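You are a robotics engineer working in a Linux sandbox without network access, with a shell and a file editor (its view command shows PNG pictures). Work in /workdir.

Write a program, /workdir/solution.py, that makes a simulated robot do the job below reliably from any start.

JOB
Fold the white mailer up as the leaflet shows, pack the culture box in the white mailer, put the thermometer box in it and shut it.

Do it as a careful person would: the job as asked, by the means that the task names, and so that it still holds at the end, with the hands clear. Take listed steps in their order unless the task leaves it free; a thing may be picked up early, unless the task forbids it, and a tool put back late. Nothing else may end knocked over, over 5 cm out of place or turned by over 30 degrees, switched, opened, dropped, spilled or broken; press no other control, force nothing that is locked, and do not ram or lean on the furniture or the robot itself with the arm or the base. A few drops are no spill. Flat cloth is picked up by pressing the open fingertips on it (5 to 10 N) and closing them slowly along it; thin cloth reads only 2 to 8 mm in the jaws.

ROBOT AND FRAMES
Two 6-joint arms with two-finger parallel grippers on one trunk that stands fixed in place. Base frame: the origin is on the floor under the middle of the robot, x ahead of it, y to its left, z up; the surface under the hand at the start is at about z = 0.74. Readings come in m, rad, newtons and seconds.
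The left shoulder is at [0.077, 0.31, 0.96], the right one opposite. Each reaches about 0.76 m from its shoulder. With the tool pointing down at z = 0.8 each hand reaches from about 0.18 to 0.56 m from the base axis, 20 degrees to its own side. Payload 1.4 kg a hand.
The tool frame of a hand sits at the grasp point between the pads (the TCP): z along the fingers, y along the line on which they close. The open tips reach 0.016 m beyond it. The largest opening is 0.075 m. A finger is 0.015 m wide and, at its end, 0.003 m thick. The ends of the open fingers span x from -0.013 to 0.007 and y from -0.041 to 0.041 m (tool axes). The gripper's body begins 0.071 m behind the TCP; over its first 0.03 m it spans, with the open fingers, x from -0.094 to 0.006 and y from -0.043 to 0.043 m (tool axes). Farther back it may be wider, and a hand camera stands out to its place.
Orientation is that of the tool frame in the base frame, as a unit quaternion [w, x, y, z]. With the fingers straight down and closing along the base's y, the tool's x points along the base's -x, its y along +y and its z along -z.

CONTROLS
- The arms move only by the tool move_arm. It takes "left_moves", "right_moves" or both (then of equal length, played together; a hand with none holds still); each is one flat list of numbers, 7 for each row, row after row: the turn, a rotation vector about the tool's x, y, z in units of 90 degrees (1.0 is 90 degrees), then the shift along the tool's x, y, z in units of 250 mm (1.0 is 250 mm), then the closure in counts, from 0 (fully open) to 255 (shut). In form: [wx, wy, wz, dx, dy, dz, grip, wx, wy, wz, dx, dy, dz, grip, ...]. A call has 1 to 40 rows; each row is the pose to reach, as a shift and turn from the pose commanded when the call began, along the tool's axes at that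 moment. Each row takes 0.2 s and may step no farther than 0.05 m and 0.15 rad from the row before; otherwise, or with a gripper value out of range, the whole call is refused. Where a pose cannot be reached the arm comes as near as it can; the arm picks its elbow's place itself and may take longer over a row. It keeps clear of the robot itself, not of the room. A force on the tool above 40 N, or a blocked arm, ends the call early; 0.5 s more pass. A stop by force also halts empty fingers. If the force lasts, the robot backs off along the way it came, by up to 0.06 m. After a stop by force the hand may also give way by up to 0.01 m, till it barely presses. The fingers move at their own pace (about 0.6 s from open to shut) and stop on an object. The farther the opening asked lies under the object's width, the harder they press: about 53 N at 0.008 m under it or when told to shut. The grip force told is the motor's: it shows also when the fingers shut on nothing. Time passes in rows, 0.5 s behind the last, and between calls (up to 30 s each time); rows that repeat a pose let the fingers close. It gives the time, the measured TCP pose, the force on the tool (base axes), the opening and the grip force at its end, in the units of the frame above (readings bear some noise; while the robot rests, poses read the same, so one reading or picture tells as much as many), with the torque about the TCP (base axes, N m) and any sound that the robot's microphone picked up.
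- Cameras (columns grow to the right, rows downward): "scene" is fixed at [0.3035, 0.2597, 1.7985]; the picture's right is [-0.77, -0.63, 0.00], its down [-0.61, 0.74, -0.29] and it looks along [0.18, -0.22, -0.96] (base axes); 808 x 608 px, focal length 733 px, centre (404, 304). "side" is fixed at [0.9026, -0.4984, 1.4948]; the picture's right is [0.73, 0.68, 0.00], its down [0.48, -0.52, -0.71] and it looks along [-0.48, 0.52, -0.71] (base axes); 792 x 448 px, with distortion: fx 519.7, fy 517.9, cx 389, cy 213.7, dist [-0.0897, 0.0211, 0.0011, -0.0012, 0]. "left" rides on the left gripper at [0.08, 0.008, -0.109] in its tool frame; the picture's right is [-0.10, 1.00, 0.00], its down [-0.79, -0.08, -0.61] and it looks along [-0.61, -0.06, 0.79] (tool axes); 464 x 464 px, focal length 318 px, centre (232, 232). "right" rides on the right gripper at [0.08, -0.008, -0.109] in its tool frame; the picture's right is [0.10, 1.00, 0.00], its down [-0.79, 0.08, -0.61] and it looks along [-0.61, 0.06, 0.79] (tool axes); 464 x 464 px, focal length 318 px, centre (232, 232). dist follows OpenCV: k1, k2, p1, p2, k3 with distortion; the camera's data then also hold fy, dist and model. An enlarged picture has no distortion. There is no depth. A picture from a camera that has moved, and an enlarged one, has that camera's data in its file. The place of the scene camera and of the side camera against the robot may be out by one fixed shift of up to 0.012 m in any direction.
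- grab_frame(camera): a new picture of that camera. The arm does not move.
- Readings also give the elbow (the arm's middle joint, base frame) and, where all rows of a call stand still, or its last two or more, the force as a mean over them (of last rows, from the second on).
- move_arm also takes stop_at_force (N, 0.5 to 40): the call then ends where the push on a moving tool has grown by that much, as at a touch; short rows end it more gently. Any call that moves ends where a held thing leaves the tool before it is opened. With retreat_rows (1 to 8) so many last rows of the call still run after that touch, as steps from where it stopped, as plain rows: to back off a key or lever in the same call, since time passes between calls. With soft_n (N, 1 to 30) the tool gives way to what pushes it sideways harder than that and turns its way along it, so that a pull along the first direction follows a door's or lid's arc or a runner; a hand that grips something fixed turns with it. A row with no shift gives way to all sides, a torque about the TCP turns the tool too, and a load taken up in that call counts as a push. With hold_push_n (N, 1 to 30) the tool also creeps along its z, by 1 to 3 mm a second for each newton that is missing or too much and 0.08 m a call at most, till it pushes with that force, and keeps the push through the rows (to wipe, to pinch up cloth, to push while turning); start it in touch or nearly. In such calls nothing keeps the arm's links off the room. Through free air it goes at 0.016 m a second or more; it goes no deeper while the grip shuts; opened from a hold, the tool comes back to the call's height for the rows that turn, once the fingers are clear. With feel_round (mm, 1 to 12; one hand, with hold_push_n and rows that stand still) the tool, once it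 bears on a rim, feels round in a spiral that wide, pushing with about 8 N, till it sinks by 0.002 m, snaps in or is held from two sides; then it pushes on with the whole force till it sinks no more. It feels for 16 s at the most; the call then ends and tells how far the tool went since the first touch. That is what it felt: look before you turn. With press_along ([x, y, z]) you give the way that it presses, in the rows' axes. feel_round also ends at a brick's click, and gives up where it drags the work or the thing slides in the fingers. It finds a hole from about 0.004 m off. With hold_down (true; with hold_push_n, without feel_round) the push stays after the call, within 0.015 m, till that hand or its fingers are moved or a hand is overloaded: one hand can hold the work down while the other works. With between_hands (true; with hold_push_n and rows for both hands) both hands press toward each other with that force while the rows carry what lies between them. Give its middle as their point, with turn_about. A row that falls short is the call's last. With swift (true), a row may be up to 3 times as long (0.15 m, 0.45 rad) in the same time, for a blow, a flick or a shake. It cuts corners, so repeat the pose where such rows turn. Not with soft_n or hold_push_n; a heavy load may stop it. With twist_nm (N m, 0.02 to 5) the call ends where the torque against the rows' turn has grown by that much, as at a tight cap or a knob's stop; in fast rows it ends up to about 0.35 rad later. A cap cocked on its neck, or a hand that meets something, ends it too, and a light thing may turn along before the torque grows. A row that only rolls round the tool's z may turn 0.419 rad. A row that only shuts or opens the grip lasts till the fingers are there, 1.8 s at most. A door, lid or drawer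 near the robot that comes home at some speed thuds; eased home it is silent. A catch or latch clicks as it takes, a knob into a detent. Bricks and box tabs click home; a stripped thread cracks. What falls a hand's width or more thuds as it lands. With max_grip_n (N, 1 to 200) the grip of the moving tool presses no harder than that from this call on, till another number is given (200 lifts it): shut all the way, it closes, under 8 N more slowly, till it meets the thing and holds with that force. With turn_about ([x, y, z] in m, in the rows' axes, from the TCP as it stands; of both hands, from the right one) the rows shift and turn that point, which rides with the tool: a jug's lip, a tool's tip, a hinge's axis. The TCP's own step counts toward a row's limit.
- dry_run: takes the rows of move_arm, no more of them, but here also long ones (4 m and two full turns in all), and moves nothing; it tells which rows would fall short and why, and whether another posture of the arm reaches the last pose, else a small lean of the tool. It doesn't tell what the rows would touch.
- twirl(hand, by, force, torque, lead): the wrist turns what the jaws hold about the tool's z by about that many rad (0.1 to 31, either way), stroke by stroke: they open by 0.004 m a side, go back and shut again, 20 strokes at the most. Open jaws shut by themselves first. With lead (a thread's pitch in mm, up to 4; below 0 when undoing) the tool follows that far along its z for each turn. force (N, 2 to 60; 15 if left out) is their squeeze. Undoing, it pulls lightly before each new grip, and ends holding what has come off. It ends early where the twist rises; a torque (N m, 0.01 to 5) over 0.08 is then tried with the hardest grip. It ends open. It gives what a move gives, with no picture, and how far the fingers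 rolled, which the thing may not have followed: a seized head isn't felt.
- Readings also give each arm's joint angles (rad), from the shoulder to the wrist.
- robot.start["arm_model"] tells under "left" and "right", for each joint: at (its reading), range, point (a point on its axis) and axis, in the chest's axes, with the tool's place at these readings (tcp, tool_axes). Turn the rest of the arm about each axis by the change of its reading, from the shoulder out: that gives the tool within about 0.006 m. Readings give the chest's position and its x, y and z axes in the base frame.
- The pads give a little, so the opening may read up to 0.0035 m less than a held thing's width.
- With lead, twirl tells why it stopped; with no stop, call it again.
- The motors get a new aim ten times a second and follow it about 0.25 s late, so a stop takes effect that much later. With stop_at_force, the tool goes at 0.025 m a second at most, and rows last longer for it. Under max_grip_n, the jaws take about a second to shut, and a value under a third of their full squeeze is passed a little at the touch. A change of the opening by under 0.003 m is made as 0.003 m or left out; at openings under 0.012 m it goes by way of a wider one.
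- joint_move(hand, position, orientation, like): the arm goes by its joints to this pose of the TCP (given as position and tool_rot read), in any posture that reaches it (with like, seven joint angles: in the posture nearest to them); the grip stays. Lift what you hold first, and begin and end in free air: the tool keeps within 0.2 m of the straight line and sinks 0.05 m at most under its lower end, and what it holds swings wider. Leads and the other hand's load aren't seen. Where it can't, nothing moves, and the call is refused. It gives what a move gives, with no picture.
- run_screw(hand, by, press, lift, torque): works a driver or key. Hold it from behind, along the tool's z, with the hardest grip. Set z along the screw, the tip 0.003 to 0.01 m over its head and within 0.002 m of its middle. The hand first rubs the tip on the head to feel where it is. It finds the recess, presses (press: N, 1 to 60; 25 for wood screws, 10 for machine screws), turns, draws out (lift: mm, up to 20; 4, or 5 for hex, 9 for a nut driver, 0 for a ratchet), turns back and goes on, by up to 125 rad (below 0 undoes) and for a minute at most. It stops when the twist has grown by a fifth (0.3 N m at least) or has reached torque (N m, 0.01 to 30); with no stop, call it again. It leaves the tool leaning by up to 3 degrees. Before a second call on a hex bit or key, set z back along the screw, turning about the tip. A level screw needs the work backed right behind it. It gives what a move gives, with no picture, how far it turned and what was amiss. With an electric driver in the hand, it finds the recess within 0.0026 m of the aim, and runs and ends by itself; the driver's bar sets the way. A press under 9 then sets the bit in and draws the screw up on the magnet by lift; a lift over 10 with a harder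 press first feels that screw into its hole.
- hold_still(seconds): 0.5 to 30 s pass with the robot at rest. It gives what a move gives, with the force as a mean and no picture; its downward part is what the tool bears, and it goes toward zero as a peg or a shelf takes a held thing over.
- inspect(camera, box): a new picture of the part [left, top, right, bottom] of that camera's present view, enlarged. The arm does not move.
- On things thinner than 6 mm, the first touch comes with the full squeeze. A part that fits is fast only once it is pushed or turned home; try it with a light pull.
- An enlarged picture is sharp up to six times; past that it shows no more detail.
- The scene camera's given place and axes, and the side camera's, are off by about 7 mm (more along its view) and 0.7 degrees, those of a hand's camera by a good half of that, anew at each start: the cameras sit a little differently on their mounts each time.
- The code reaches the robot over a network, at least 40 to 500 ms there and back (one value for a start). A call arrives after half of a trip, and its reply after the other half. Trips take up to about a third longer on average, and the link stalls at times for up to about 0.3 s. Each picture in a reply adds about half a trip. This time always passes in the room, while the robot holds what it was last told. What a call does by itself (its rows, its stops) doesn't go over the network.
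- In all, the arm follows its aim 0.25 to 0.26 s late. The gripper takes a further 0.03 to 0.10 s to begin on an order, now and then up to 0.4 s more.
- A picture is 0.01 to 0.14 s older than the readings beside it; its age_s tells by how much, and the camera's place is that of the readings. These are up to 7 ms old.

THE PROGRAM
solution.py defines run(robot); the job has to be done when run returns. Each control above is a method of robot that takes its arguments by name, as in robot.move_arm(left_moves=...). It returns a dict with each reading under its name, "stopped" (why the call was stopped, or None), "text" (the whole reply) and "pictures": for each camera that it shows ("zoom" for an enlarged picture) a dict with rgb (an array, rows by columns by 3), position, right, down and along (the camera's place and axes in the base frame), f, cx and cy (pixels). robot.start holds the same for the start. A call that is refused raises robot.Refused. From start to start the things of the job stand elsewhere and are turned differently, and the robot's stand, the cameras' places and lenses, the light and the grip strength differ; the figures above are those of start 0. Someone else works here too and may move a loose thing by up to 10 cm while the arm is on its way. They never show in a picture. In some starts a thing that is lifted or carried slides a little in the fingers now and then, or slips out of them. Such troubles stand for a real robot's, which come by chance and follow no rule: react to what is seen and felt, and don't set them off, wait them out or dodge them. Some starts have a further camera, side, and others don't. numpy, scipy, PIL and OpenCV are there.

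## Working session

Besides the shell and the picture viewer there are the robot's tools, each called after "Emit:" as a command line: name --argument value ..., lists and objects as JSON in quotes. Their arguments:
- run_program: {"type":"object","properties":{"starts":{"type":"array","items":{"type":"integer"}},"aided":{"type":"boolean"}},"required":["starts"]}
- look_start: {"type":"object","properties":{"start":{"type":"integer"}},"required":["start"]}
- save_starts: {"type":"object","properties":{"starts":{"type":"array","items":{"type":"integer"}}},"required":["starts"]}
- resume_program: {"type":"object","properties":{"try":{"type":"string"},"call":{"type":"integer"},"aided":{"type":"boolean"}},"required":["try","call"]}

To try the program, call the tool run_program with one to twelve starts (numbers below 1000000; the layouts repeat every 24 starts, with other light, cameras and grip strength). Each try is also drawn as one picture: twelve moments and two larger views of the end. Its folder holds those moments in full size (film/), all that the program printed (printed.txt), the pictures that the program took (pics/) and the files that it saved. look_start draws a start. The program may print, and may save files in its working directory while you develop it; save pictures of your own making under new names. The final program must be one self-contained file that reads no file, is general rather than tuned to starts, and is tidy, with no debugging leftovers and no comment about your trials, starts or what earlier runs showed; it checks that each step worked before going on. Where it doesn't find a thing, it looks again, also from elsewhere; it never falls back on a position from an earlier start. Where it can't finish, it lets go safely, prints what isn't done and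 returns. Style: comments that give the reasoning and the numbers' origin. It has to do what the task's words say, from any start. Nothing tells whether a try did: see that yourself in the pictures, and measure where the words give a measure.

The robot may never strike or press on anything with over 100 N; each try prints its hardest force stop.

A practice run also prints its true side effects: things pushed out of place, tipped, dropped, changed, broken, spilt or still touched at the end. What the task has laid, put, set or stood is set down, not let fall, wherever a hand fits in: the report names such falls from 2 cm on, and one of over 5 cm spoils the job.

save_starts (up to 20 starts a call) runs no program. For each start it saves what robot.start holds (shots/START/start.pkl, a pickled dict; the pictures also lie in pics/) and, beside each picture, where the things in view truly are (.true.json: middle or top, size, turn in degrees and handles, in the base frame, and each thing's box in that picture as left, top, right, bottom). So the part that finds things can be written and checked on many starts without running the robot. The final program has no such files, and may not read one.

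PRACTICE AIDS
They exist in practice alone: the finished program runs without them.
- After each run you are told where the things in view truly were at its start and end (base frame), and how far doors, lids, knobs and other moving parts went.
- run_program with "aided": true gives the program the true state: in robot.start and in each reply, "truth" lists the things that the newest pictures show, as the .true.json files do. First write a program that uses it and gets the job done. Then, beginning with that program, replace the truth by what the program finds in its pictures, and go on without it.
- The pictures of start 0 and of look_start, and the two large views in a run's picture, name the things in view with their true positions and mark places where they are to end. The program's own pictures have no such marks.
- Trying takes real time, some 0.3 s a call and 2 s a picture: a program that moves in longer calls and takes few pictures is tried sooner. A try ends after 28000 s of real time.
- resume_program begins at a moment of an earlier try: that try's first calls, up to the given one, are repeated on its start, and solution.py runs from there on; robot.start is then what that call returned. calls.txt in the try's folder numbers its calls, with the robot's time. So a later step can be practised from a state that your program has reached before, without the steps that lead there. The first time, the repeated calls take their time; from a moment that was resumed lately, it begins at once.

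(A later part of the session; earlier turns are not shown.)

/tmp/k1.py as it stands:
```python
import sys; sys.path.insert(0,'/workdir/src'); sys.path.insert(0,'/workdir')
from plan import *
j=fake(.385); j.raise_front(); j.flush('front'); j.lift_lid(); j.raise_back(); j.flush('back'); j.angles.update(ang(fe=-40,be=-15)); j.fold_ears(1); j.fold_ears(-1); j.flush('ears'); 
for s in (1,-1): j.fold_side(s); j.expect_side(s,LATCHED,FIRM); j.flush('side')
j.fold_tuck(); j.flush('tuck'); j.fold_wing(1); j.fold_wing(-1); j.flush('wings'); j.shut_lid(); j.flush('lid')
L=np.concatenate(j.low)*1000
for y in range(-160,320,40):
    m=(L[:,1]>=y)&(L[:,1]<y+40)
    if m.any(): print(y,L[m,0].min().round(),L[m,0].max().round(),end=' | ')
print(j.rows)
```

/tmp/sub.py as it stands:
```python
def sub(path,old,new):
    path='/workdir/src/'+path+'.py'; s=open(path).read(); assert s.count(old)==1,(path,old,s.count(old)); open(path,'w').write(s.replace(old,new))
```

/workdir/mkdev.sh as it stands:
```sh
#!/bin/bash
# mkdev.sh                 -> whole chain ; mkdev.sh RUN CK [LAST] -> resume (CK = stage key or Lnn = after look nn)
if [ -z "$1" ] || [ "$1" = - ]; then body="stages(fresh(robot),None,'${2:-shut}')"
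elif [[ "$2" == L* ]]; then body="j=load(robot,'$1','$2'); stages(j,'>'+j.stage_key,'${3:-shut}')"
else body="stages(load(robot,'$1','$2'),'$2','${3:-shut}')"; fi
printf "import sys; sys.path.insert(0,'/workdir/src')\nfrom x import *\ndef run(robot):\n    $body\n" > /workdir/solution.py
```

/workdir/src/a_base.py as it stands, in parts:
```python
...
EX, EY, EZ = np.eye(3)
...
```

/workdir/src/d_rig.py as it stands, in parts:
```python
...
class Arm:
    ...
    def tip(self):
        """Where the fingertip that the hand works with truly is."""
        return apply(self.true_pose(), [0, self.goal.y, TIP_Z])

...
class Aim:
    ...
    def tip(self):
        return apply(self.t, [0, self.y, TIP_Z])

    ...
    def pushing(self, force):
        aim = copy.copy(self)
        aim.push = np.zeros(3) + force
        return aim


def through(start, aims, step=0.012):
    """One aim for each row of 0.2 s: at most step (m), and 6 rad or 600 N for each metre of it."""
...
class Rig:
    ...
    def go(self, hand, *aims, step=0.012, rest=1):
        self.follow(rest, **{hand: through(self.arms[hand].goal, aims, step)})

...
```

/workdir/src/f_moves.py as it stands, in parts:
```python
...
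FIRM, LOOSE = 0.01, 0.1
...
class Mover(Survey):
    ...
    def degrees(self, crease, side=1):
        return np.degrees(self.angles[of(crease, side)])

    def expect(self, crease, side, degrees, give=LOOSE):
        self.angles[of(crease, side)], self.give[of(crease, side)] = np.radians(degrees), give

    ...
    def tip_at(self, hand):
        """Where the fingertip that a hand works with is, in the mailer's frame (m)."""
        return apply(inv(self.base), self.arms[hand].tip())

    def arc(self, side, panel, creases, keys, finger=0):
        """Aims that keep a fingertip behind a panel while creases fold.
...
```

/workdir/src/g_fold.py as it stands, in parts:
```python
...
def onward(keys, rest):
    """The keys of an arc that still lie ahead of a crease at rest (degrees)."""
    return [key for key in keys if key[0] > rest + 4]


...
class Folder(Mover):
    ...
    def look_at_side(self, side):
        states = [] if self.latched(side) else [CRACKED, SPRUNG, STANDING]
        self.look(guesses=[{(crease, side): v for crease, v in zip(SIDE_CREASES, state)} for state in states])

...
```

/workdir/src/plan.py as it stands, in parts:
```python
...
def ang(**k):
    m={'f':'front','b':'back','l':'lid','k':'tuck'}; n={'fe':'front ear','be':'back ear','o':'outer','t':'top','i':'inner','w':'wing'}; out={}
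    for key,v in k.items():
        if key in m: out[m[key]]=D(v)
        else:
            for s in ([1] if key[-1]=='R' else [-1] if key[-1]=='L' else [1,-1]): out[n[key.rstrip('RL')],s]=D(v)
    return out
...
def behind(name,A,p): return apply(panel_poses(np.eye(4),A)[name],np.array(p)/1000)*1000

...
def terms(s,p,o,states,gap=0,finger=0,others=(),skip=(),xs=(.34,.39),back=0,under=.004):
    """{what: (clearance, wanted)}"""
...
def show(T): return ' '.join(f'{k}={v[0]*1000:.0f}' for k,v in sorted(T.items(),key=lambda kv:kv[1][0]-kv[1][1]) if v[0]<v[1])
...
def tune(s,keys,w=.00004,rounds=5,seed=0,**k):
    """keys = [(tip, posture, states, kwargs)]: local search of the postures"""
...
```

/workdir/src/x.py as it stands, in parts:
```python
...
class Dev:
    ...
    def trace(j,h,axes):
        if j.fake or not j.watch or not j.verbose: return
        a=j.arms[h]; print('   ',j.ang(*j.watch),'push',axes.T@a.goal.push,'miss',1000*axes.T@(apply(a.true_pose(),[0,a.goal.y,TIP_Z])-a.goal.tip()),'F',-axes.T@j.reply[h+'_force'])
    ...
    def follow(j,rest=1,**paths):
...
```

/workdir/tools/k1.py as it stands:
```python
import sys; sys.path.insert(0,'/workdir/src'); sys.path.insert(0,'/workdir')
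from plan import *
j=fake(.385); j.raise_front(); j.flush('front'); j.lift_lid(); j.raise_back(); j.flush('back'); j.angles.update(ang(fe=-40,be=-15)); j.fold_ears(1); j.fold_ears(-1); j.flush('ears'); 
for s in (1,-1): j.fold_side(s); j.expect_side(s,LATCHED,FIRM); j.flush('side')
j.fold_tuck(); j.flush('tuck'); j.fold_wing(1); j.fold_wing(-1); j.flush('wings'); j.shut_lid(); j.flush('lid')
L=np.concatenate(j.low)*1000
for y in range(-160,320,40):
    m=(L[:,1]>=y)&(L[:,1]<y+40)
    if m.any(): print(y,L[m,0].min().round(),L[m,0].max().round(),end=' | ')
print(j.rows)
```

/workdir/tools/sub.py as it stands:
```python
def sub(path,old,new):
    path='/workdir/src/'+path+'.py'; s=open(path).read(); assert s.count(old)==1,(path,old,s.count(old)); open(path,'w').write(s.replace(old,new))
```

```bash
cd /workdir && cat src/plan.py | head -120
```

```text
"""dev: search hand orientations for the most room (mailer frame, mm)"""
from x import *
J=offline('022','survey')
for a in J.arms.values(): a.errors=Arm.MEAN.copy(); a.errors[18:]=0
def base(x,y=0,yaw=-90): return pose(turn(EZ,D(yaw)),[x,y,TABLE])
def orient(lean,bearing,roll,s=1):
    """hand leaning by lean towards bearing (0 own side, 90 front); camera from the front (0) round to the middle (90)"""
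    b=D(bearing)
    return turn([np.sin(b),s*np.cos(b),0],D(lean))@turn(EZ,-s*D(roll))@frame(-EZ,-EY)
def tool(B,p,r,gap=0,finger=0): return B@pose(r,np.array(p,float)/1000-r@[0,finger*.522*gap,TIP_Z])
def ang(**k):
    m={'f':'front','b':'back','l':'lid','k':'tuck'}; n={'fe':'front ear','be':'back ear','o':'outer','t':'top','i':'inner','w':'wing'}; out={}
    for key,v in k.items():
        if key in m: out[m[key]]=D(v)
        else:
            for s in ([1] if key[-1]=='R' else [-1] if key[-1]=='L' else [1,-1]): out[n[key.rstrip('RL')],s]=D(v)
    return out
def room(t,gap,B,A,skip=(),free=0.0):
    """least distance to the panels, leaving out the last 'free' m of the fingers for the panels in skip"""
    pts,idx,_=clear.shape(round(gap*1000)); w=apply(t,pts); best=(9,'','')
    for n,P in panel_poses(B,A).items():
        q=apply(inv(P),w); H=clear.HULL[n]; d2=(q[:,:2]@H[:,:2].T+H[:,2]).max(1); dz=np.abs(q[:,2]-0.0015)-0.0015
        d=np.where((d2>0)&(dz>0),np.hypot(d2,dz),np.maximum(d2,dz))
        if n in skip or abs(P[2,2])>.999 and P[2,3]<TABLE+.001: d=np.where(d>0,d*np.maximum(1,free/(.004+.25*(TIP_Z-pts[:,2]))),d) if n in skip else d+np.maximum(0,free-0.3*(TIP_Z-pts[:,2]))
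        i=d.argmin(); best=min(best,(d[i],clear.nm(n),clear.PN[idx[i]]))
        if not(abs(P[2,2])>.999 and P[2,3]<TABLE+.001):
            d=clear.to_hand(apply(P,clear.RIMS[n]),t,gap)
            if n in skip: d=np.where(d>0,d*3+.005,d)
            i,k=np.unravel_index(d.argmin(),d.shape); best=min(best,(d[i,k],clear.nm(n),clear.PN[k]))
    return best
def score(s,p,o,states,gap=0,finger=0,others=(),skip=(),xs=(.335,.40),floor=-9,cap=.025):
    h='right' if s>0 else 'left'; arm=J.arms[h]; r=orient(*o,s); res=[]
    for x in xs:
        m=arm.motor_angles(tool(base(x),p,r,gap,finger))[1]; res.append(((m-.08)*.1,f'reach{x}'))
    if min(res)[0]<floor: return min(res)
    B=base(xs[0]); t=tool(B,p,r,gap,finger)
    pts=clear.shape(round(gap*1000))[0]; res.append(((apply(t,pts)[:,2]-TABLE+np.maximum(0,.03-.3*(TIP_Z-pts[:,2]))).min(),'table'))
    if min(res)[0]<floor: return min(res)
    c=clear.trunk(arm,t,gap); res.append((c[0],f'trunk{c[1:]}'))
    for A in states:
        if min(res)[0]<floor: return min(res)
        c=room(t,gap,B,A,skip,.03); res.append((c[0],f'{c[1:]}'))
    for (p2,o2,g2,f2) in others:
        for x in xs:
            if min(res)[0]<floor: return min(res)
            B=base(x); c=clear.hands(arm,tool(B,p,r,gap,finger),gap,J.arms['left' if s>0 else 'right'],tool(B,p2,orient(*o2,-s),g2,f2),g2); res.append((c[0],f'hands{c[1:]}'))
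    return min(res)
def search(s,p,states,leans=range(10,81,10),fwds=range(-60,121,15),rolls=range(-150,181,30),top=6,**k):
    out=[]
    for o in [(a,b,c) for a in leans for b in fwds for c in rolls]:
        floor=sorted(v[0] for v in out)[-top] if len(out)>=top else -.02
        v=score(s,p,o,states,floor=floor,**k)
        if v[0]>=floor: out.append((v[0],o,v[1]))
    for v in sorted(out,reverse=True)[:top]: print(f'  {v[0]*1000:.0f}',v[1],v[2])

def behind(name,A,p): return apply(panel_poses(np.eye(4),A)[name],np.array(p)/1000)*1000

def chain(s,keys,leans,fwds,rolls,w=.00006,cap=.015,**k):
    """best sequence of orientations: keys = [(tip, states, kwargs)]"""
    O=[(a,b,c) for a in leans for b in fwds for c in rolls]; R=np.array([orient(*o,s) for o in O])
    dist=np.degrees(np.arccos(np.clip((np.einsum('aij,bij->ab',R,R)-1)/2,-1,1)))
    cost=np.zeros(len(O)); back=[]; S=[]
    for p,states,kw in keys:
        sc=[score(s,p,o,states,floor=-.004,**{**k,**kw}) for o in O]; S.append(sc)
        c=np.array([(cap-min(cap,v[0]))**2/cap*(1 if v[0]>0 else 5) for v in sc])
        m=cost[:,None]+w*dist**2/20; back.append(m.argmin(0)); cost=m.min(0)+c
    i=cost.argmin(); out=[]
    for n in range(len(keys)-1,-1,-1): out.append((keys[n][0],O[i],S[n][i])); i=back[n][i]
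    for p,o,v in out[::-1]: print('  ',np.round(p),o,f'{v[0]*1000:.0f}',v[1])

def terms(s,p,o,states,gap=0,finger=0,others=(),skip=(),xs=(.34,.39),back=0,under=.004):
    """{what: (clearance, wanted)}"""
    h='right' if s>0 else 'left'; arm=J.arms[h]; r=orient(*o,s); res={}
    res['reach']=(.1*min(arm.motor_angles(tool(base(x),p,r,gap,finger)@pose(None,[0,0,-b]))[1] for x in xs for b in {0,back}),.022)
    B=base(xs[0]); t=tool(B,p,r,gap,finger); pts,idx,_=clear.shape(round(gap*1000)); w=apply(t,pts)
    res['table']=((w[:,2]-TABLE-.003+np.maximum(0,.02-.25*(TIP_Z-pts[:,2]))).min(),.012)
    res['trunk']=(clear.trunk(arm,t,gap)[0],.014)
    for A in states:
        for n,P in panel_poses(B,A).items():
            if abs(P[2,2])>.999 and P[2,3]<TABLE+.001: continue
            q=apply(inv(P),w); H=clear.HULL[n]; d2=(q[:,:2]@H[:,:2].T+H[:,2]).max(1); dz=np.abs(q[:,2]-0.0015)-0.0015
            d=np.where((d2>0)&(dz>0),np.hypot(d2,dz),np.maximum(d2,dz))
            if d.min()>.03: continue
            e=clear.to_hand(apply(P,clear.RIMS[n]),t,gap)
            if n in skip: v=(min(3*d[pts[:,2]<TIP_Z-.006].min()-.003,e[:,[0,4]].min()+.002,e[:,[1,2,5,6]].min(),e[:,[3,7,8,9,10,11,12]].min()-.006),under)
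            else: v=(min((d+np.maximum(0,.007-.15*(TIP_Z-pts[:,2]))).min(),(e+np.array([.005,.002,0,0]*2+[0]*5)).min()),.012)
            res[clear.nm(n)]=min(v,res.get(clear.nm(n),v))
    for A in states:
        for x in xs:
            c=min(clear.links(arm,tool(base(x),p,r,gap,finger),base(x),A).values()); res['links']=min((c[0],.015),res.get('links',(9,)))
    for (p2,o2,g2,f2) in others:
        for x in xs:
            B=base(x); c=clear.hands(arm,tool(B,p,r,gap,finger),gap,J.arms['left' if s>0 else 'right'],tool(B,p2,orient(*o2,-s),g2,f2),g2); res['hands']=min((c[0],.02),res.get('hands',(9,)))
    return res
def show(T): return ' '.join(f'{k}={v[0]*1000:.0f}' for k,v in sorted(T.items(),key=lambda kv:kv[1][0]-kv[1][1]) if v[0]<v[1])
def pen(T): return sum(max(0,w-v)**2/.012 for v,w in T.values())
def tune(s,keys,w=.00004,rounds=5,seed=0,**k):
    """keys = [(tip, posture, states, kwargs)]: local search of the postures"""
    rng=np.random.default_rng(seed); O=[np.array(key[1],float) for key in keys]
    def sc(i,o): return terms(s,keys[i][0],o,keys[i][2],**{**k,**keys[i][3]})
    def d2(a,b): return np.degrees(apart(pose(orient(*a,s)),pose(orient(*b,s)))[1])**2*w/20
    def cost(i,o): return pen(sc(i,o))+sum(d2(o,O[m]) for m in (i-1,i+1) if 0<=m<len(O))
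    for r in range(rounds):
        for i in range(len(O)):
            c=cost(i,O[i])
            for _ in range(25):
                o=np.round(O[i]+rng.normal(size=3)*[6,12,16]*.75**r*rng.choice([.5,1,2])); n=cost(i,o)
                if n<c: c,O[i]=n,o
    for i,o in enumerate(O): print('  ',np.round(keys[i][0]),tuple(int(x) for x in o),show(sc(i,o)))
def best(s,p,states,leans=range(0,81,10),fwds=range(-90,136,22),rolls=range(-150,91,30),top=6,**k):
    out=[]
    for o in [(a,b,c) for a in leans for b in (fwds if a else [0]) for c in rolls]:
        if J.arms['right' if s>0 else 'left'].motor_angles(tool(base(.365),p,orient(*o,s),k.get('gap',0),k.get('finger',0)))[1]<.1: continue
        T=terms(s,p,o,states,**k); out.append((pen(T),o,show(T)))
    for v in sorted(out)[:top]: print('  ',v[1],v[2])
```

```bash
cd /workdir && cat > /tmp/u1.py <<'E'
import sys; sys.path.insert(0,'/workdir/src'); sys.path.insert(0,'/workdir')
from plan import *
S=lambda k: ang(f=90,b=90,fe=90,be=90,o=90,t=80,i=99,k=k)
oth=[((-77,61.5,101),(73,0,-90),0.003,0)]
for gap in (0,):
  print('gap',gap)
  keys=[(behind('tuck',S(k),(-5,284,-3)),o,[S(k)],{}) for k,o in [(0,(55,6,-90)),(30,(52,14,-90)),(60,(48,14,-90)),(90,(45,20,-90)),(122,(45,30,-90))]]
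  for k in keys: print(np.round(k[0]),k[1],show(terms(1,k[0],k[1],k[2],gap=gap,others=oth,skip=('tuck',),xs=(.37,.405))))
  tune(1,keys,gap=gap,others=oth,skip=('tuck',),xs=(.37,.405))
E
time python /tmp/u1.py
```

```text
gap 0
[ -5.  66. 224.] (55, 6, -90) tuck=-7
[ -5.  45. 221.] (52, 14, -90) tuck=-7
[ -5.  29. 208.] (48, 14, -90) tuck=-2
[ -5.  22. 189.] (45, 20, -90) 
[ -5.  25. 167.] (45, 30, -90) 
   [ -5.  66. 224.] (41, 13, -89) tuck=-5
   [ -5.  45. 221.] (26, 2, -99) tuck=3
   [ -5.  29. 208.] (29, 13, -96) 
   [ -5.  22. 189.] (32, 16, -93) 
   [ -5.  25. 167.] (33, 18, -94) 
real	0m10.496s
user	0m10.336s
sys	0m0.176s
```

```bash
cd /workdir && cat > /tmp/e5.py <<'E'
import sys; sys.path.insert(0,'/tmp')
from sub import sub
sub('h_lid','''        place, posture = (-12, 291, -4), (42, 0, -90)
        keys = [(rest - 22, place, (55, 6, -90), 0, 0), (rest, place, (55, 6, -90), 0, 1)] + onward(
            [(18, place, (54, 14, -90), 0, 5), (30, place, (52, 14, -90), 12, 5), (55, place, (46, 0, -90), 48, 5),
             (90, (-12, 288, -2), posture, 58, 5), (122, (-12, 284, -1), posture, 50, 5)], rest)
        aims = self.arc(1, "tuck", ["tuck"], keys, 1)
''','''        # At first the tuck's edge bears on the finger's back, 4 mm before its tip.
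        place, posture = (-8, 283, -4), (31, 13, -94)
        keys = [(rest - 22, (-8, 286, -7), posture, 0, 0), (rest, (-8, 286, -7), posture, 0, 1)] + onward(
            [(18, (-8, 285, -7), posture, 0, 3.5), (55, place, posture, 0, 4.2), (90, place, posture, 0, 4.6),
             (122, place, posture, 0, 5)], rest)
        aims = self.arc(1, "tuck", ["tuck"], keys)
''')
sub('h_lid','''        keys = [keys[-1], keys[-2][:4] + (1.5,), (55, (-12, 288, -8), (46, 0, -90), 50, 0)]
        self.follow(0, right=through(self.arms["right"].goal, self.arc(1, "tuck", ["tuck"], keys, 1), 0.016),
''','''        keys = [keys[-1], (90, place, posture, 0, 1.5), (55, (-8, 286, -10), posture, 0, 0)]
        self.follow(0, right=through(self.arms["right"].goal, self.arc(1, "tuck", ["tuck"], keys), 0.016),
''')
E
python /tmp/e5.py && python /tmp/k1.py 2>&1 | cut -c1-400; grep -h "fold_ear" runs/089_start104/trace.txt | cut -c1-160 | head -60
```

```text
-- raise_front43 
-- front 
-- lift_lid80 
-- back r:wing+=-5(f+2 raise_back108 back34)
-- ears l:front=-5(f-1 hold_front31 ); r:front=5(f+1 fold_ear129 feR163); r:front ear+=-0(f+1 fold_ear129 beR110); l:front ear-=-0(f-1 fold_ear129 beL110)
-- fold_side179 r:wing+=4(f+2 crack221 ); r:front ear+=-2(f+3 crack224 ); r:back ear+=1(f+2 crack224 )
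-- side r:wing+=-7(f+1 right_back155 back88 wR-3); r:outer+=-6(f-1 latch_side223 ); r:top+=-2(f-1 latch_side223 ); r:back ear+=5(f-1 latch_side223 ); r:front ear+=-5(f-1 latch_side223 )
-- fold_side179 l:front ear-=-2(f-3 crack224 ); l:back ear-=2(f-2 crack224 )
-- side l:outer-=-6(f+1 latch_side223 ); l:top-=-2(f+1 latch_side223 ); l:back ear-=5(f+1 latch_side223 ); l:front ear-=-5(f+1 latch_side223 )
-- tuck l:wing-=-6(f+2 fold_tuck13 ); l:lid=4(f+1 fold_tuck32 )
-- wings r:wing+=-9(f-2 fold_wing47 ); r:lid=-5(f-1 fold_wing47 ); l:wing-=-9(f+2 fold_wing47 ); l:lid=-5(f+1 fold_wing47 )
-- tuck in r:tuck=1(f-1 shut_lid84 )
-- lid 
-160 42.0 87.0 | -120 -157.0 191.0 | -80 -273.0 159.0 | -40 -345.0 361.0 | 0 -323.0 357.0 | 40 -177.0 176.0 | 80 -174.0 250.0 | 120 -244.0 248.0 | 160 53.0 236.0 | 200 48.0 227.0 | 3397
296 fold_ear127 r[136,-125,79] m[0,-7,-2] p[0,0,0] F[-1,2,0] w0/43 | 
297 fold_ear128 r[127,-107,23] m[1,-0,-1] p[0,0,0] F[1,1,1] w0/42 | 
298 fold_ear129 r[133,-104,22] m[2,-1,-2] p[0,0,0] F[-1,1,-2] w0/42 | 
299 fold_ear129 r[141,-90,24] m[1,3,0] p[1,-0,2] F[-1,-0,2] w0/43 | feR=-29
300 fold_ear129 r[147,-80,24] m[2,-0,0] p[1,-0,2] F[0,-3,1] w0/43 | feR=-18
301 fold_ear129 r[147,-65,26] m[0,2,2] p[-0,0,1] F[-1,-2,1] w0/42 | feR=-2
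302 fold_ear129 r[145,-56,25] m[-1,-0,1] p[-1,1,-1] F[-1,-2,1] w0/43 | feR=11
303 fold_ear129 r[142,-48,24] m[-1,-3,-0] p[-1,1,-1] F[-0,-3,0] w0/43 | feR=23
304 fold_ear129 r[136,-38,24] m[-2,-2,-0] p[-1,1,-1] F[-0,-2,1] w0/43 | feR=39
305 fold_ear129 r[130,-32,22] m[-1,-4,-2] p[-1,1,-1] F[1,-3,2] w0/42 | feR=53
306 fold_ear129 r[122,-21,24] m[-0,1,-0] p[-1,1,-1] F[1,-4,1] w0/42 | feR=69
307 fold_ear129 r[111,-17,25] m[-2,1,1] p[-1,0,-1] F[1,-3,1] w0/43 | feR=84
308 fold_ear129 r[100,-17,24] m[-2,-1,0] p[-1,-0,-0] F[1,-3,2] w0/42 | feR=98
309 fold_ear129 r[92,-17,24] m[-0,-1,-0] p[-1,-0,0] F[1,-2,1] w0/42 | feR=110
310 fold_ear129 r[82,-19,25] m[0,0,1] p[-1,-0,-0] F[1,-2,1] w0/43 | feR=122
311 fold_ear129 r[73,-28,24] m[0,-3,0] p[-1,-1,-0] F[1,-1,1] w0/42 | feR=139
312 fold_ear129 r[64,-36,24] m[-1,-4,-0] p[-1,-1,-1] F[2,-3,2] w0/43 | feR=155
313 fold_ear129 r[59,-43,22] m[-0,-2,-2] p[-1,-1,-1] F[0,1,-1] w0/42 | feR=168
314 fold_ear129 r[59,-43,22] m[-0,-2,-2] p[-0,-1,-0] F[-1,-1,-2] w0/43 | 
315 fold_ear131 r[130,-26,23] m[1,0,-1] p[0,0,0] F[-0,3,-2] w0/43 | feR=93
318 fold_ear127 r[171,92,63] m[1,-3,-4] p[0,0,0] F[-2,-4,1] w0/46 | 
319 fold_ear128 r[141,95,24] m[1,-1,0] p[0,0,0] F[0,0,1] w0/46 | 
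320 fold_ear129 r[142,87,22] m[-1,-3,-2] p[0,-0,0] F[1,4,-2] w0/46 | beR=-17
321 fold_ear129 r[146,76,23] m[-1,-2,-0] p[0,-0,0] F[1,5,-3] w0/46 | beR=-6
322 fold_ear129 r[148,65,23] m[0,-2,-1] p[0,-0,0] F[1,2,-1] w0/46 | beR=7
323 fold_ear129 r[147,55,23] m[1,-1,-1] p[0,-0,0] F[1,4,-1] w0/46 | beR=19
324 fold_ear129 r[145,46,25] m[2,0,1] p[-0,-0,0] F[2,4,-1] w0/45 | beR=30
325 fold_ear129 r[138,37,25] m[-0,0,0] p[-1,-0,-0] F[2,2,-2] w0/46 | beR=44
326 fold_ear129 r[132,26,23] m[1,-3,-1] p[-1,-0,-0] F[1,3,-1] w0/46 | beR=56
327 fold_ear129 r[122,23,24] m[-0,1,-0] p[-1,1,-0] F[-0,3,-2] w0/46 | beR=68
328 fold_ear129 r[112,20,25] m[-0,2,1] p[-1,1,0] F[0,3,-2] w0/46 | beR=80
329 fold_ear129 r[104,19,25] m[2,3,0] p[-1,0,0] F[1,3,-2] w0/46 | back=86 beR=89 wR=20
330 fold_ear129 r[88,19,28] m[-3,2,4] p[-1,0,0] F[1,0,-3] w0/46 | back=82 beR=110
331 fold_ear129 r[82,20,25] m[1,-0,0] p[-0,0,0] F[1,-1,-2] w0/46 | feR=106 beR=119
332 fold_ear129 r[73,22,21] m[1,-4,-3] p[-1,1,-0] F[1,-1,2] w0/46 | feR=93 beR=130
333 fold_ear129 r[67,33,23] m[4,-2,-1] p[-0,1,-0] F[2,-1,1] w0/46 | back=80 beR=143
334 fold_ear129 r[60,51,28] m[2,5,4] p[-1,3,-1] F[2,-1,2] w0/46 | back=77 beR=163
335 fold_ear129 r[59,52,29] m[2,6,5] p[-1,3,-2] F[2,-3,2] w0/46 | 
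336 fold_ear131 r[128,34,24] m[-1,8,-0] p[0,0,0] F[-1,-2,0] w0/46 | feR=78 beR=90
351 fold_ear127 l[-138,-121,79] m[-2,-3,-2] p[0,0,0] F[1,2,-0] w0/46 | 
352 fold_ear128 l[-128,-108,24] m[-2,-1,0] p[0,0,0] F[1,1,1] w0/45 | 
353 fold_ear129 l[-131,-102,24] m[-0,1,-0] p[-0,0,0] F[2,1,-2] w0/46 | 
354 fold_ear129 l[-141,-91,25] m[-1,1,1] p[-0,-0,1] F[3,2,-2] w0/46 | feL=-31
355 fold_ear129 l[-147,-81,23] m[-2,-1,-1] p[0,1,-1] F[-0,-2,2] w0/46 | feL=-19
356 fold_ear129 l[-146,-67,24] m[1,1,0] p[1,1,-1] F[-1,-3,2] w0/46 | feL=-3
357 fold_ear129 l[-146,-56,23] m[0,-0,-1] p[0,0,-0] F[0,-3,1] w0/46 | feL=11
358 fold_ear129 l[-143,-46,24] m[-0,-1,-0] p[0,0,0] F[-0,-2,-1] w0/46 | feL=25
359 fold_ear129 l[-139,-38,22] m[-1,-2,-2] p[1,0,0] F[-0,-3,1] w0/46 | feL=40
360 fold_ear129 l[-129,-27,26] m[2,1,2] p[1,0,1] F[-2,-2,1] w0/46 | feL=58
361 fold_ear129 l[-123,-19,26] m[-0,3,2] p[1,0,1] F[-2,-2,2] w0/46 | feL=70
362 fold_ear129 l[-113,-18,23] m[-0,-1,-1] p[1,0,-0] F[-2,-2,1] w0/46 | feL=82
363 fold_ear129 l[-102,-16,25] m[1,0,1] p[1,-0,0] F[-1,-2,0] w0/46 | feL=97
364 fold_ear129 l[-92,-19,23] m[-0,-2,-1] p[1,-0,-0] F[-1,-2,0] w0/46 | feL=111
365 fold_ear129 l[-81,-21,24] m[0,-1,0] p[1,-1,-0] F[-1,-1,2] w0/46 | feL=125
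366 fold_ear129 l[-71,-28,24] m[2,-3,-0] p[1,-1,-1] F[-1,-2,1] w0/46 | feL=139
367 fold_ear129 l[-64,-35,23] m[1,-2,-1] p[1,-1,-0] F[-2,-1,2] w0/46 | feL=152
368 fold_ear129 l[-60,-44,22] m[-1,-2,-2] p[0,-1,-0] F[-1,-2,-0] w0/46 | feL=165
369 fold_ear129 l[-60,-43,23] m[-1,-2,-1] p[0,-1,0] F[-1,-1,1] w0/46 | 
370 fold_ear131 l[-130,-27,23] m[-1,-0,-1] p[0,0,0] F[2,2,-2] w0/46 | feL=91
373 fold_ear127 l[-173,101,54] m[-5,-1,-5] p[0,0,0] F[1,-3,0] w0/46 | 
```

```bash
cd /workdir && grep -h "fold_side\|latch_side\|press_top" runs/089_start104/trace.txt | sed 's/fold_side/fs/; s/latch_side/ls/' | cut -c1-150 | head -48; grep -h "click" runs/089_start*/printed.txt
```

```text
454 fs189 r[254,-19,66] m[-1,-4,-1] p[0,0,0] F[-0,0,2] w0/43 | 
455 fs190 r[228,-15,6] m[2,-0,-0] p[0,0,0] F[2,2,-2] w0/42 | 
456 fs205 r[221,-16,14] m[3,1,-1] p[-0,-0,0] F[3,0,-1] w0/42 | oR=3 tR=2 iR=17
457 fs205 r[213,-15,32] m[1,2,0] p[-1,0,-0] F[4,1,-1] w0/42 | oR=6 tR=6 iR=25
458 fs205 r[204,-15,46] m[2,2,-1] p[-2,0,-0] F[3,3,-1] w0/42 | oR=10 tR=9 iR=29
459 fs205 r[190,-19,59] m[-0,-1,-2] p[-2,-0,-1] F[3,3,-2] w0/42 | oR=19
460 fs205 r[178,-20,73] m[1,-2,-1] p[-1,-0,-0] F[2,2,-1] w0/42 | oR=30
461 fs205 r[162,-20,82] m[0,-2,-1] p[-2,0,-1] F[2,2,-0] w0/42 | oR=42
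462 fs205 r[141,-19,88] m[-1,-1,-0] p[-2,0,-1] F[1,2,-0] w0/42 | oR=58 tR=7 iR=24
463 fs205 r[121,-19,86] m[-0,-1,-2] p[-2,0,-1] F[1,2,-1] w0/42 | oR=74 tR=5 iR=20
464 fs205 r[103,-21,81] m[-0,-3,-2] p[-1,0,-1] F[1,0,1] w0/42 | oR=89 iR=18 feR=90
465 fs205 r[91,-21,82] m[-4,-3,1] p[-4,0,-3] F[6,-3,5] w19/0 | oR=90 tR=15 iR=32
466 fs205 r[86,-20,81] m[-5,-2,2] p[-3,0,-4] F[4,-1,6] w34/0 | tR=27 iR=34
467 fs205 r[81,-19,80] m[-7,-1,4] p[-2,0,-5] F[0,-0,6] w48/1 | tR=35
468 fs205 r[84,-19,70] m[-2,-1,-1] p[-1,0,-7] F[0,1,3] w48/1 | oR=85 tR=64
469 fs205 r[88,-20,64] m[3,-2,-3] p[0,-0,-7] F[1,0,4] w48/1 | oR=81 tR=79
470 fs205 r[88,-20,64] m[3,-2,1] p[1,-0,-8] F[4,-3,12] w48/1 | 
471 fs205 r[78,-14,59] m[-0,4,4] p[1,1,-3] F[-0,-1,6] w51/1 | oR=83 tR=77 iR=42
472 fs205 r[58,-12,47] m[-6,6,7] p[-0,1,-3] F[0,-2,4] w56/1 | tR=67 iR=58
473 fs205 r[59,-12,45] m[-5,6,4] p[0,1,-3] F[-0,-1,3] w56/1 | tR=64 iR=64
474 fs209 r[75,-11,18] m[-1,5,4] p[0,0,0] F[1,-1,2] w29/1 | oR=89 tR=90 iR=70
475 ls223 r[99,-11,17] m[-1,5,5] p[0,0,3] F[-2,2,-1] w8/60 | tR=73 iR=107 Y=-6
476 ls229 r[98,-11,18] m[-2,5,6] p[0,0,0] F[-3,2,2] w9/16 | 
477 ls230 r[100,-14,14] m[-0,2,2] p[0,0,-17] F[-1,1,17] w9/16 | tR=76 iR=104
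478 ls232 r[98,-11,16] m[-2,5,4] p[0,0,0] F[-1,-0,2] w9/16 | 
479 ls236 r[98,-11,16] m[-2,5,4] p[0,0,0] F[-1,0,-1] w30/0 | 
480 ls237 r[98,-12,92] m[-2,4,2] p[0,0,0] F[-0,0,-1] w30/0 | 
481 press_top248 r[102,-12,93] m[2,-0,2] p[0,0,0] F[2,-2,-0] w0/46 | 
482 press_top249 r[99,-11,74] m[1,-2,1] p[0,0,0] F[0,0,1] w0/46 | 
483 press_top249 r[99,-9,74] m[1,-1,1] p[0,0,0] F[1,-1,1] w0/46 | 
484 press_top252 r[99,-12,65] m[2,-4,-2] p[0,0,-10] F[1,-0,14] w0/46 | tR=81 iR=99
485 press_top254 r[99,-10,98] m[-3,3,2] p[0,0,0] F[-1,-0,-1] w0/46 | 
486 fs212 r[241,-46,168] m[1,-1,-2] p[0,0,0] F[-1,-3,-0] w74/0 | 
511 fs189 l[-255,-20,65] m[0,-5,-2] p[0,0,0] F[-0,0,1] w0/43 | 
512 fs190 l[-227,-16,5] m[-1,-1,-1] p[0,0,0] F[-1,2,-2] w0/43 | 
513 fs205 l[-221,-17,15] m[-3,-1,0] p[0,0,0] F[-2,2,-2] w0/43 | oL=2 tL=3 iL=19
514 fs205 l[-213,-17,31] m[-2,0,-1] p[2,1,-1] F[-2,1,-2] w0/43 | oL=7 tL=6 iL=23
515 fs205 l[-205,-16,45] m[-3,2,-3] p[2,1,-1] F[-3,2,-2] w0/42 | oL=10 tL=9 iL=29
516 fs205 l[-192,-17,59] m[-2,1,-2] p[2,1,-1] F[-2,2,-1] w0/43 | oL=19
517 fs205 l[-178,-16,73] m[-1,2,-1] p[2,0,-1] F[-3,2,-1] w0/43 | oL=31
518 fs205 l[-161,-17,84] m[0,1,0] p[2,0,-1] F[-3,2,0] w0/43 | oL=43
519 fs205 l[-144,-21,87] m[-1,-3,-2] p[2,-0,-1] F[-2,3,-2] w0/43 | oL=57 tL=7 iL=24
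520 fs205 l[-121,-19,86] m[1,-1,-2] p[2,0,-2] F[-2,0,-0] w0/42 | oL=74 tL=5 iL=21
521 fs205 l[-106,-20,78] m[-2,-2,-5] p[2,0,-2] F[-1,-2,2] w0/43 | oL=88 tL=3 iL=18
522 fs205 l[-96,-18,81] m[-0,0,-1] p[5,-0,-3] F[-5,-2,3] w20/0 | oL=90 tL=14 iL=28
523 fs205 l[-89,-18,79] m[3,0,0] p[4,-0,-4] F[-5,1,6] w34/0 | tL=29 iL=32
524 fs205 l[-84,-17,78] m[4,1,2] p[3,-0,-5] F[-1,2,6] w48/1 | tL=38
525 fs205 l[-81,-18,72] m[5,0,-0] p[2,-1,-6] F[-1,-1,5] w48/1 | tL=56
call 484 TEXT ['heard: click, click']
call 534 TEXT ['heard: click, click']
call 486 TEXT ['heard: click, click']
call 544 TEXT ['heard: click, click']
call 365 TEXT ['heard: click, click']
call 418 TEXT ['heard: click, click']
```

```bash
cd /workdir && cat > /tmp/ts.py <<'E'
import re,sys,glob
for f in sys.argv[1:]:
    A={}; print(f); out=''
    for l in open(f'/workdir/runs/{f}/trace.txt'):
        A.update({k:int(v) for k,v in re.findall(r'(\w+)=(-?\d+)',l.split('|')[1])})
        m=re.match(r'\d+ (fold_side|latch_side|press_top)(\d+) (\w)\[(.*?)\] m\[(.*?)\] p\[(.*?)\] F\[(.*?)\] w(\S+)',l)
        if not m:
            if out: print(out); out=''
            continue
        s=m.group(3).upper(); o,t,i=[A.get(k+s,0) for k in 'oti']
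        if o>70 and t>20:
            x=f'{o}/{t}/{i}'
            if not out.endswith(x+' '): out+=(s+f" b{A.get('back')} " if not out else '')+('' if m.group(1)[0]=='f' else m.group(1)[0].upper()+m.group(8)+':')+x+' '
E
python /tmp/ts.py 089_start104 089_start113 089_start122; grep -n "" runs/088_start115/printed.txt | sed -n 20,60p | cut -c1-220
```

```text
089_start104
R b88 90/27/34 90/35/34 85/64/34 81/79/34 83/77/42 83/67/58 83/64/64 89/90/70 L8/60:89/73/107 L9/16:89/76/104 P0/46:89/81/99 
L b88 90/29/32 90/38/32 90/56/32 85/85/32 85/85/38 88/96/33 88/96/31 88/98/31 88/98/60 L8/60:90/75/105 L9/16:90/80/100 
089_start113
R b88 90/34/29 90/45/29 90/56/29 83/84/29 83/82/32 90/98/29 90/98/60 L8/53:90/70/110 L9/16:90/78/102 L30/0:90/78/101 P0/39:90/82/97 
L b90 90/31/29 90/50/29 90/88/27 90/99/27 90/99/31 88/99/27 88/99/60 L8/52:90/70/110 L9/16:90/74/107 L30/0:90/77/102 P0/40:90/78/102 P0/40:90/81/98 
089_start122
R b87 90/27/34 90/37/34 78/79/34 84/79/34 87/82/31 87/82/38 87/82/40 87/82/43 89/98/59 L8/51:89/69/111 L9/16:89/80/100 
L b91 90/29/30 90/42/30 90/60/30 87/91/30 87/91/32 87/89/32 87/91/32 87/91/35 89/98/60 L8/51:89/70/110 L9/16:89/80/100 
20:look 11 | 0.99 moved 1,1,0.4 front=91 feR=-41 feL=-41
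21:rolled r [ 92.6 196.7   0.3] miss [13.6 -0.3 -2.7] F [ 1.6 -1.5 25.2] w 49.1 12.6
22:look 12 | 0.99 moved -0,0,0.4 wR=16
23:look 13 | 0.97 moved -0,0,0.1 back=34 wR=20
24:look 14 | 0.98 moved 1,0,-0.1 back=90 beR=-20 wR=18 beL=-23
25:checkpoint walls call 211 t 499.3
26:look 15 | 0.97 moved -0,0,-0.0 back=77 feR=74 beR=90 wR=20
27:look 16 | 0.96 moved -1,0,-0.3 back=74 feL=93 beL=93
28:checkpoint ears call 317 t 722.5
29:rolled r [173.1  -5.5   3.1] miss [ 6.1 -0.5  0.1] F [ 1.2 -0.3 23.6] w 56.2 17.8
30:look 17 | 0.96 moved 1,0,-0.0 iR=11 feR=86
31:pinched r [ 99.8 -11.4  18. ] miss [-0.2  4.6  6. ] F [-0.6  1.7  1.1] w 8.4 55.8
32:call 364 TEXT ['heard: click, click']
33:slid r [101.7 -13.7  14.6] miss [1.7 2.3 2.6] F [-0.5  0.5 15.1] w 9.1 15.3
34:look 18 | 0.91 moved -0,1,0.4 back=89 wR=-2
35:rolled l [-171.9   -6.6    3.3] miss [-4.9 -1.6  0.3] F [-1.6 -0.4 24.7] w 58.3 6.1
36:look 19 | 0.92 moved -2,0,-0.1 iL=13
37:pinched l [-99.8 -11.2  18.5] miss [0.2 4.8 6.5] F [ 0.7  1.6 -0.3] w 8.4 59.1
38:slid l [-100.1  -14.5   14.9] miss [-0.1  1.5  2.9] F [ 1.9  0.3 15.8] w 9.0 15.8
39:pressed l [-99.2 -10.9  64.9] miss [-1.7 -2.9 -2.1] F [ 0.1  0.1 13.1] w 0.0 45.7
40:pressed l [-101.8  -14.8   58.2] miss [-4.3 -6.8 -8.8] F [-0.1  1.3 25.9] w 0.0 45.7
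41:look 20 | 0.85 moved 0,-1,-0.2 oL=51 tL=41(46!) iL=67(64!) feL=91 beL=92
42:pinched l [-100.   -11.7   17.8] miss [0.  4.3 5.8] F [ 0.6  2.8 -0.9] w 8.4 59.3
43:slid l [-100.4  -14.8   14.3] miss [-0.4  1.2  2.3] F [ 1.9  0.9 15.5] w 9.0 15.3
44:pressed l [-98.5 -10.3  64.7] miss [-1.  -2.3 -2.3] F [-0.8  0.9 14. ] w 0.0 45.4
45:pressed l [-101.4  -14.4   57.9] miss [-3.9 -6.4 -9.1] F [ 0.6  0.1 25.8] w 0.0 45.4
46:look 21 | 0.87 moved 0,-0,-0.5 tL=44
47:call 479 STOPPED stopped in row 6 (left hand): the held thing left the tool; the commanded pose is now the measured one
48:pinched l [-99.  -12.   17.5] miss [1.  4.  5.5] F [ 0.6  1.1 -1.4] w 8.4 58.2
49:slid l [-99.5 -14.9  14.2] miss [0.5 1.1 2.2] F [ 2.2  1.1 13.1] w 9.0 15.3
50:pressed l [-99.3 -10.1  64.7] miss [-1.8 -2.1 -2.3] F [-0.8  0.7 11.7] w 0.0 45.2
51:pressed l [-101.   -14.2   58.7] miss [-3.5 -6.2 -8.3] F [ 0.1  1.  27.7] w 0.0 44.9
52:look 22 | 0.86 moved 2,1,-0.5 
53:pinched l [-100.4  -12.3   17.3] miss [-0.4  3.7  5.3] F [ 1.6  1.  -1.6] w 8.4 47.7
54:slid l [-101.1  -15.5   13.4] miss [-1.1  0.5  1.4] F [ 0.6  0.2 16.5] w 9.0 15.5
55:call 525 TEXT ['heard: click, click']
56:pressed l [-98.3  -8.8  66.1] miss [-0.8 -0.8 -0.9] F [-1.1 -0.5 13.8] w 0.0 45.5
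57:look 23 | 0.86 moved -1,2,-0.2 
58:checkpoint sides call 533 t 1202.8
59:  box 24 cultu left 304 1.00 at 0.356,0.420,180 M[-429.   -53.8]
60:gripped l [-431.   -54.8    8.2] miss [-2.  -1.   0.2] F [ 0.4 -0.6  1.3] w 50.9 13.9
```

```bash
cd /workdir && cat > /tmp/e6.py <<'E'
import sys; sys.path.insert(0,'/tmp')
from sub import sub
sub('g_fold','''                self.go(hand, aim.pushing(-17 * EZ), step=0.008)
                self.rep(hand, "slid")
                self.go(hand, aim, rest=0)
''','''                # The pads begin to slide at a push about as great as their squeeze.
                for force in (17, 20, 23):
                    if self.clicks < 2 and self.tip_at(hand)[2] > 0.009:
                        self.go(hand, aim.pushing(-force * EZ), step=0.008)
                self.rep(hand, "slid")
                self.go(hand, aim.pushing(-4 * EZ), rest=0)
''')
sub('g_fold','''        keys = [(a, (x, 84 * way, -6), posture, 0, push) for a, x, posture, push in zip(
            (min(self.degrees(ear, side), 0) - 12, 10, 50, 90, 130, 166 + 3 * way), (152, 146, 145, 145, 145, 145), postures,
            (0, 0.8, 1.3, 1.6, 1.7, 2))]
''','''        # Behind a back ear there is room to come down farther off it.
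        keys = [(min(self.degrees(ear, side), 0) - 12, (152, 84 * way, -10 - 4 * way), postures[0], 0, 0)] + [
            (angle, (145, 84 * way, -6), posture, 0, push)
            for angle, posture, push in zip((10, 50, 90, 130, 166 + 3 * way), postures[1:], (0.8, 1.3, 1.6, 1.7, 2))]
''')
sub('g_fold','''            for ear in ("front ear", "back ear"):
                self.expect(ear, side, 90, FIRM)
''','''            for crease in ("front ear", "back ear", "front"):
                self.expect(crease, side, 90, FIRM)
''')
sub('l_job','''lambda: self.look_at_side(side), 4)''','''lambda: self.look_at_side(side), 6)''')
E
python /tmp/e6.py && python /tmp/k1.py 2>&1 | cut -c1-400 | grep -- "ears\|!!"; ./mkdev.sh 088 ears sides
```

```text
-- ears l:front=-5(f-1 hold_front31 ); r:front=5(f+1 fold_ear130 feR163); r:front ear+=-0(f+1 fold_ear130 beR110); l:front ear-=-0(f-1 fold_ear130 beL110)
```

Emit:
resume_program --try "088_start115" --call 317 --aided true

```text
start 115: the program ran to its end; ended at 972 s after 116 calls; force stops 0; side effects: none; picture: runs/091_start115/film.png
truly, at the start (base frame, m): white mailer middle [0.446, -0.119, 0.741], turned -65.0 degrees; culture box middle [0.323, 0.18, 0.749], turned 35.0 degrees; white mailer inside top [0.449, -0.117, 0.743], turned -65.0 degrees; thermometer box middle [0.462, -0.491, 0.749], turned -5.0 degrees; white mailer left front ear middle [0.308, -0.043, 0.741], turned to -0.0 degrees (shut 90.0, open 0.0); white mailer left inner wall middle [0.358, 0.065, 0.741], turned to 0.0 degrees (shut 90.0, open 0.0); white mailer left wall top middle [0.372, 0.035, 0.741], turned to 0.0 degrees (shut 90.0, open 0.0); white mailer left outer wall middle [0.387, 0.003, 0.741],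 turned to 0.0 degrees (shut 90.0, open 0.0); white mailer left back ear middle [0.473, 0.036, 0.741], turned to 0.0 degrees (shut 90.0, open 0.0); white mailer front wall middle [0.362, -0.159, 0.741], turned to 0.0 degrees (shut 90.0, open 0.0); white mailer back wall middle [0.53, -0.079, 0.741], turned to -0.0 degrees (shut 90.0, open 0.0); white mailer left lid wing middle [0.563, 0.065, 0.741], turned to 0.0 degrees (shut 90.0, open 0.0); white mailer right front ear middle [0.418, -0.273, 0.741], turned to -0.0 degrees (shut 90.0, open 0.0); white mailer lid middle [0.612, -0.039, 0.741], turned to -0.0 degrees (shut 90.0, open 0.0); white mailer right outer wall middle [0.504, -0.241, 0.741], turned to 0.0 degrees (shut 90.0, open 0.0); white mailer right back ear middle [0.583, -0.194, 0.741], turned to 0.0 degrees (shut 90.0, open 0.0)
truly, at the end (base frame, m): white mailer middle [0.394, -0.01, 0.741], turned -91.0 degrees; culture box middle [0.357, 0.418, 0.749], turned -1.0 degrees; white mailer inside top [0.398, -0.01, 0.743], turned -91.0 degrees; thermometer box middle [0.462, -0.491, 0.749], turned -5.0 degrees; white mailer right lid wing middle [0.453, -0.127, 0.865], turned to -1.9 degrees (shut 90.0, open 0.0); white mailer left lid wing middle [0.457, 0.104, 0.865], turned to 0.0 degrees (shut 90.0, open 0.0); white mailer right wall top middle [0.392, -0.11, 0.805], turned to 80.1 degrees (shut 90.0, open 0.0); white mailer left wall top middle [0.396, 0.09, 0.805], turned to 80.2 degrees (shut 90.0, open 0.0); white mailer left front ear middle [0.363, 0.091, 0.771], turned to 89.6 degrees (shut 90.0, open 0.0); white mailer right outer wall middle [0.391, -0.113, 0.773], turned to 89.6 degrees (shut 90.0, open 0.0); white mailer left outer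 wall middle [0.396, 0.094, 0.773], turned to 89.6 degrees (shut 90.0, open 0.0); white mailer right inner wall middle [0.392, -0.106, 0.775], turned to 99.1 degrees (shut 90.0, open 0.0); white mailer left inner wall middle [0.396, 0.087, 0.775], turned to 99.0 degrees (shut 90.0, open 0.0); white mailer right back ear middle [0.425, -0.111, 0.771], turned to 89.6 degrees (shut 90.0, open 0.0); white mailer left back ear middle [0.43, 0.09, 0.771], turned to 89.6 degrees (shut 90.0, open 0.0); white mailer tuck flap middle [0.454, -0.011, 0.952], turned to 0.1 degrees (shut 90.0, open 0.0)
truly, parts that move: white mailer left front ear turns from 90 (shut) to 0 (open) degrees: -0 at the start, -78.9 to 166.3 on the way, 89.6 at the end; white mailer left inner wall turns from 90 (shut) to 0 (open) degrees: 0 at the start, -0.1 to 111.1 on the way, 99 at the end; white mailer left wall top turns from 90 (shut) to 0 (open) degrees: 0 at the start, -0.7 to 98 on the way, 80.2 at the end; white mailer left outer wall turns from 90 (shut) to 0 (open) degrees: 0 at the start, -0.1 to 90.6 on the way, 89.6 at the end; white mailer left back ear turns from 90 (shut) to 0 (open) degrees: 0 at the start, -45.3 to 167.6 on the way, 89.6 at the end; white mailer front wall turns from 90 (shut) to 0 (open) degrees: 0 at the start, 0 to 161.6 on the way, 90.8 at the end; white mailer back wall turns from 90 (shut) to 0 (open) degrees: -0 at the start, -0 to 152.2 on the way, 90.7 at the end; white mailer left lid wing turns from 90 (shut) to 0 (open) degrees: 0 at the start, 0 to 0 on the way, 0 at the end
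look 1 c329 | 0.96 moved 2,0,-0.0 iR=11 feR=85
call 369 TEXT ['heard: click, click']
look 2 c379 | 0.91 moved -2,1,0.4 back=91 wR=-2
look 3 c392 | 0.92 moved -3,0,-0.2 iL=11
call 423 TEXT ['heard: click, click']
look 4 c433 | 0.86 moved -0,1,-0.5 
checkpoint sides call 433 t 969.5
```

```bash
cd /workdir && ls runs | tail -3 && python /tmp/ts.py 091_start115 && grep -h "latch_side\|press_top" runs/091_start115/trace.txt | sed 's/latch_side/ls/' | cut -c1-130
```

```text
089_start122
090_start147
091_start115
091_start115
R b88 90/26/35 90/36/35 82/67/35 82/77/35 85/77/35 89/79/35 87/81/39 87/81/42 87/81/48 89/98/59 L8/59:89/69/111 L9/16:89/78/102 L9/16:89/80/100 
L b91 89/40/29 89/51/29 89/63/29 88/93/29 88/98/35 88/98/32 88/98/30 88/98/62 L8/59:90/69/111 L9/16:90/80/101 L30/0:90/80/99 
366 ls224 r[99,-9,20] m[-1,7,8] p[0,0,3] F[-2,2,-0] w8/59 | tR=69 iR=111
367 ls230 r[99,-10,20] m[-1,6,8] p[0,0,0] F[-1,1,0] w9/15 | 
368 ls234 r[100,-11,17] m[-0,5,5] p[0,0,-17] F[-0,0,16] w9/16 | tR=78 iR=102
369 ls234 r[101,-12,16] m[1,4,4] p[0,0,-20] F[-1,0,18] w9/16 | tR=80 iR=100
370 ls236 r[99,-10,17] m[-1,6,5] p[0,0,-4] F[0,-2,6] w9/16 | 
371 ls240 r[99,-12,17] m[-1,4,5] p[0,0,0] F[-1,-1,-0] w30/0 | 
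372 ls241 r[97,-12,92] m[-3,4,2] p[0,0,0] F[-0,-0,-1] w30/0 | 
420 ls224 l[-101,-11,20] m[-1,5,8] p[0,0,3] F[0,0,1] w8/59 | oL=90 tL=69 iL=111 X=394
421 ls230 l[-100,-12,19] m[-0,4,7] p[0,0,0] F[0,1,3] w9/15 | 
422 ls234 l[-101,-14,15] m[-1,2,3] p[0,0,-17] F[0,0,15] w9/16 | tL=80 iL=101
423 ls234 l[-102,-16,14] m[-2,0,2] p[0,0,-20] F[0,0,18] w9/16 | 
424 ls236 l[-100,-12,17] m[0,4,5] p[0,0,-4] F[0,-1,7] w9/16 | 
425 ls240 l[-99,-13,17] m[1,3,5] p[0,0,0] F[-0,0,-1] w30/0 | iL=99
426 ls241 l[-99,-12,93] m[1,4,3] p[0,0,0] F[1,-1,-1] w30/0 | 
```

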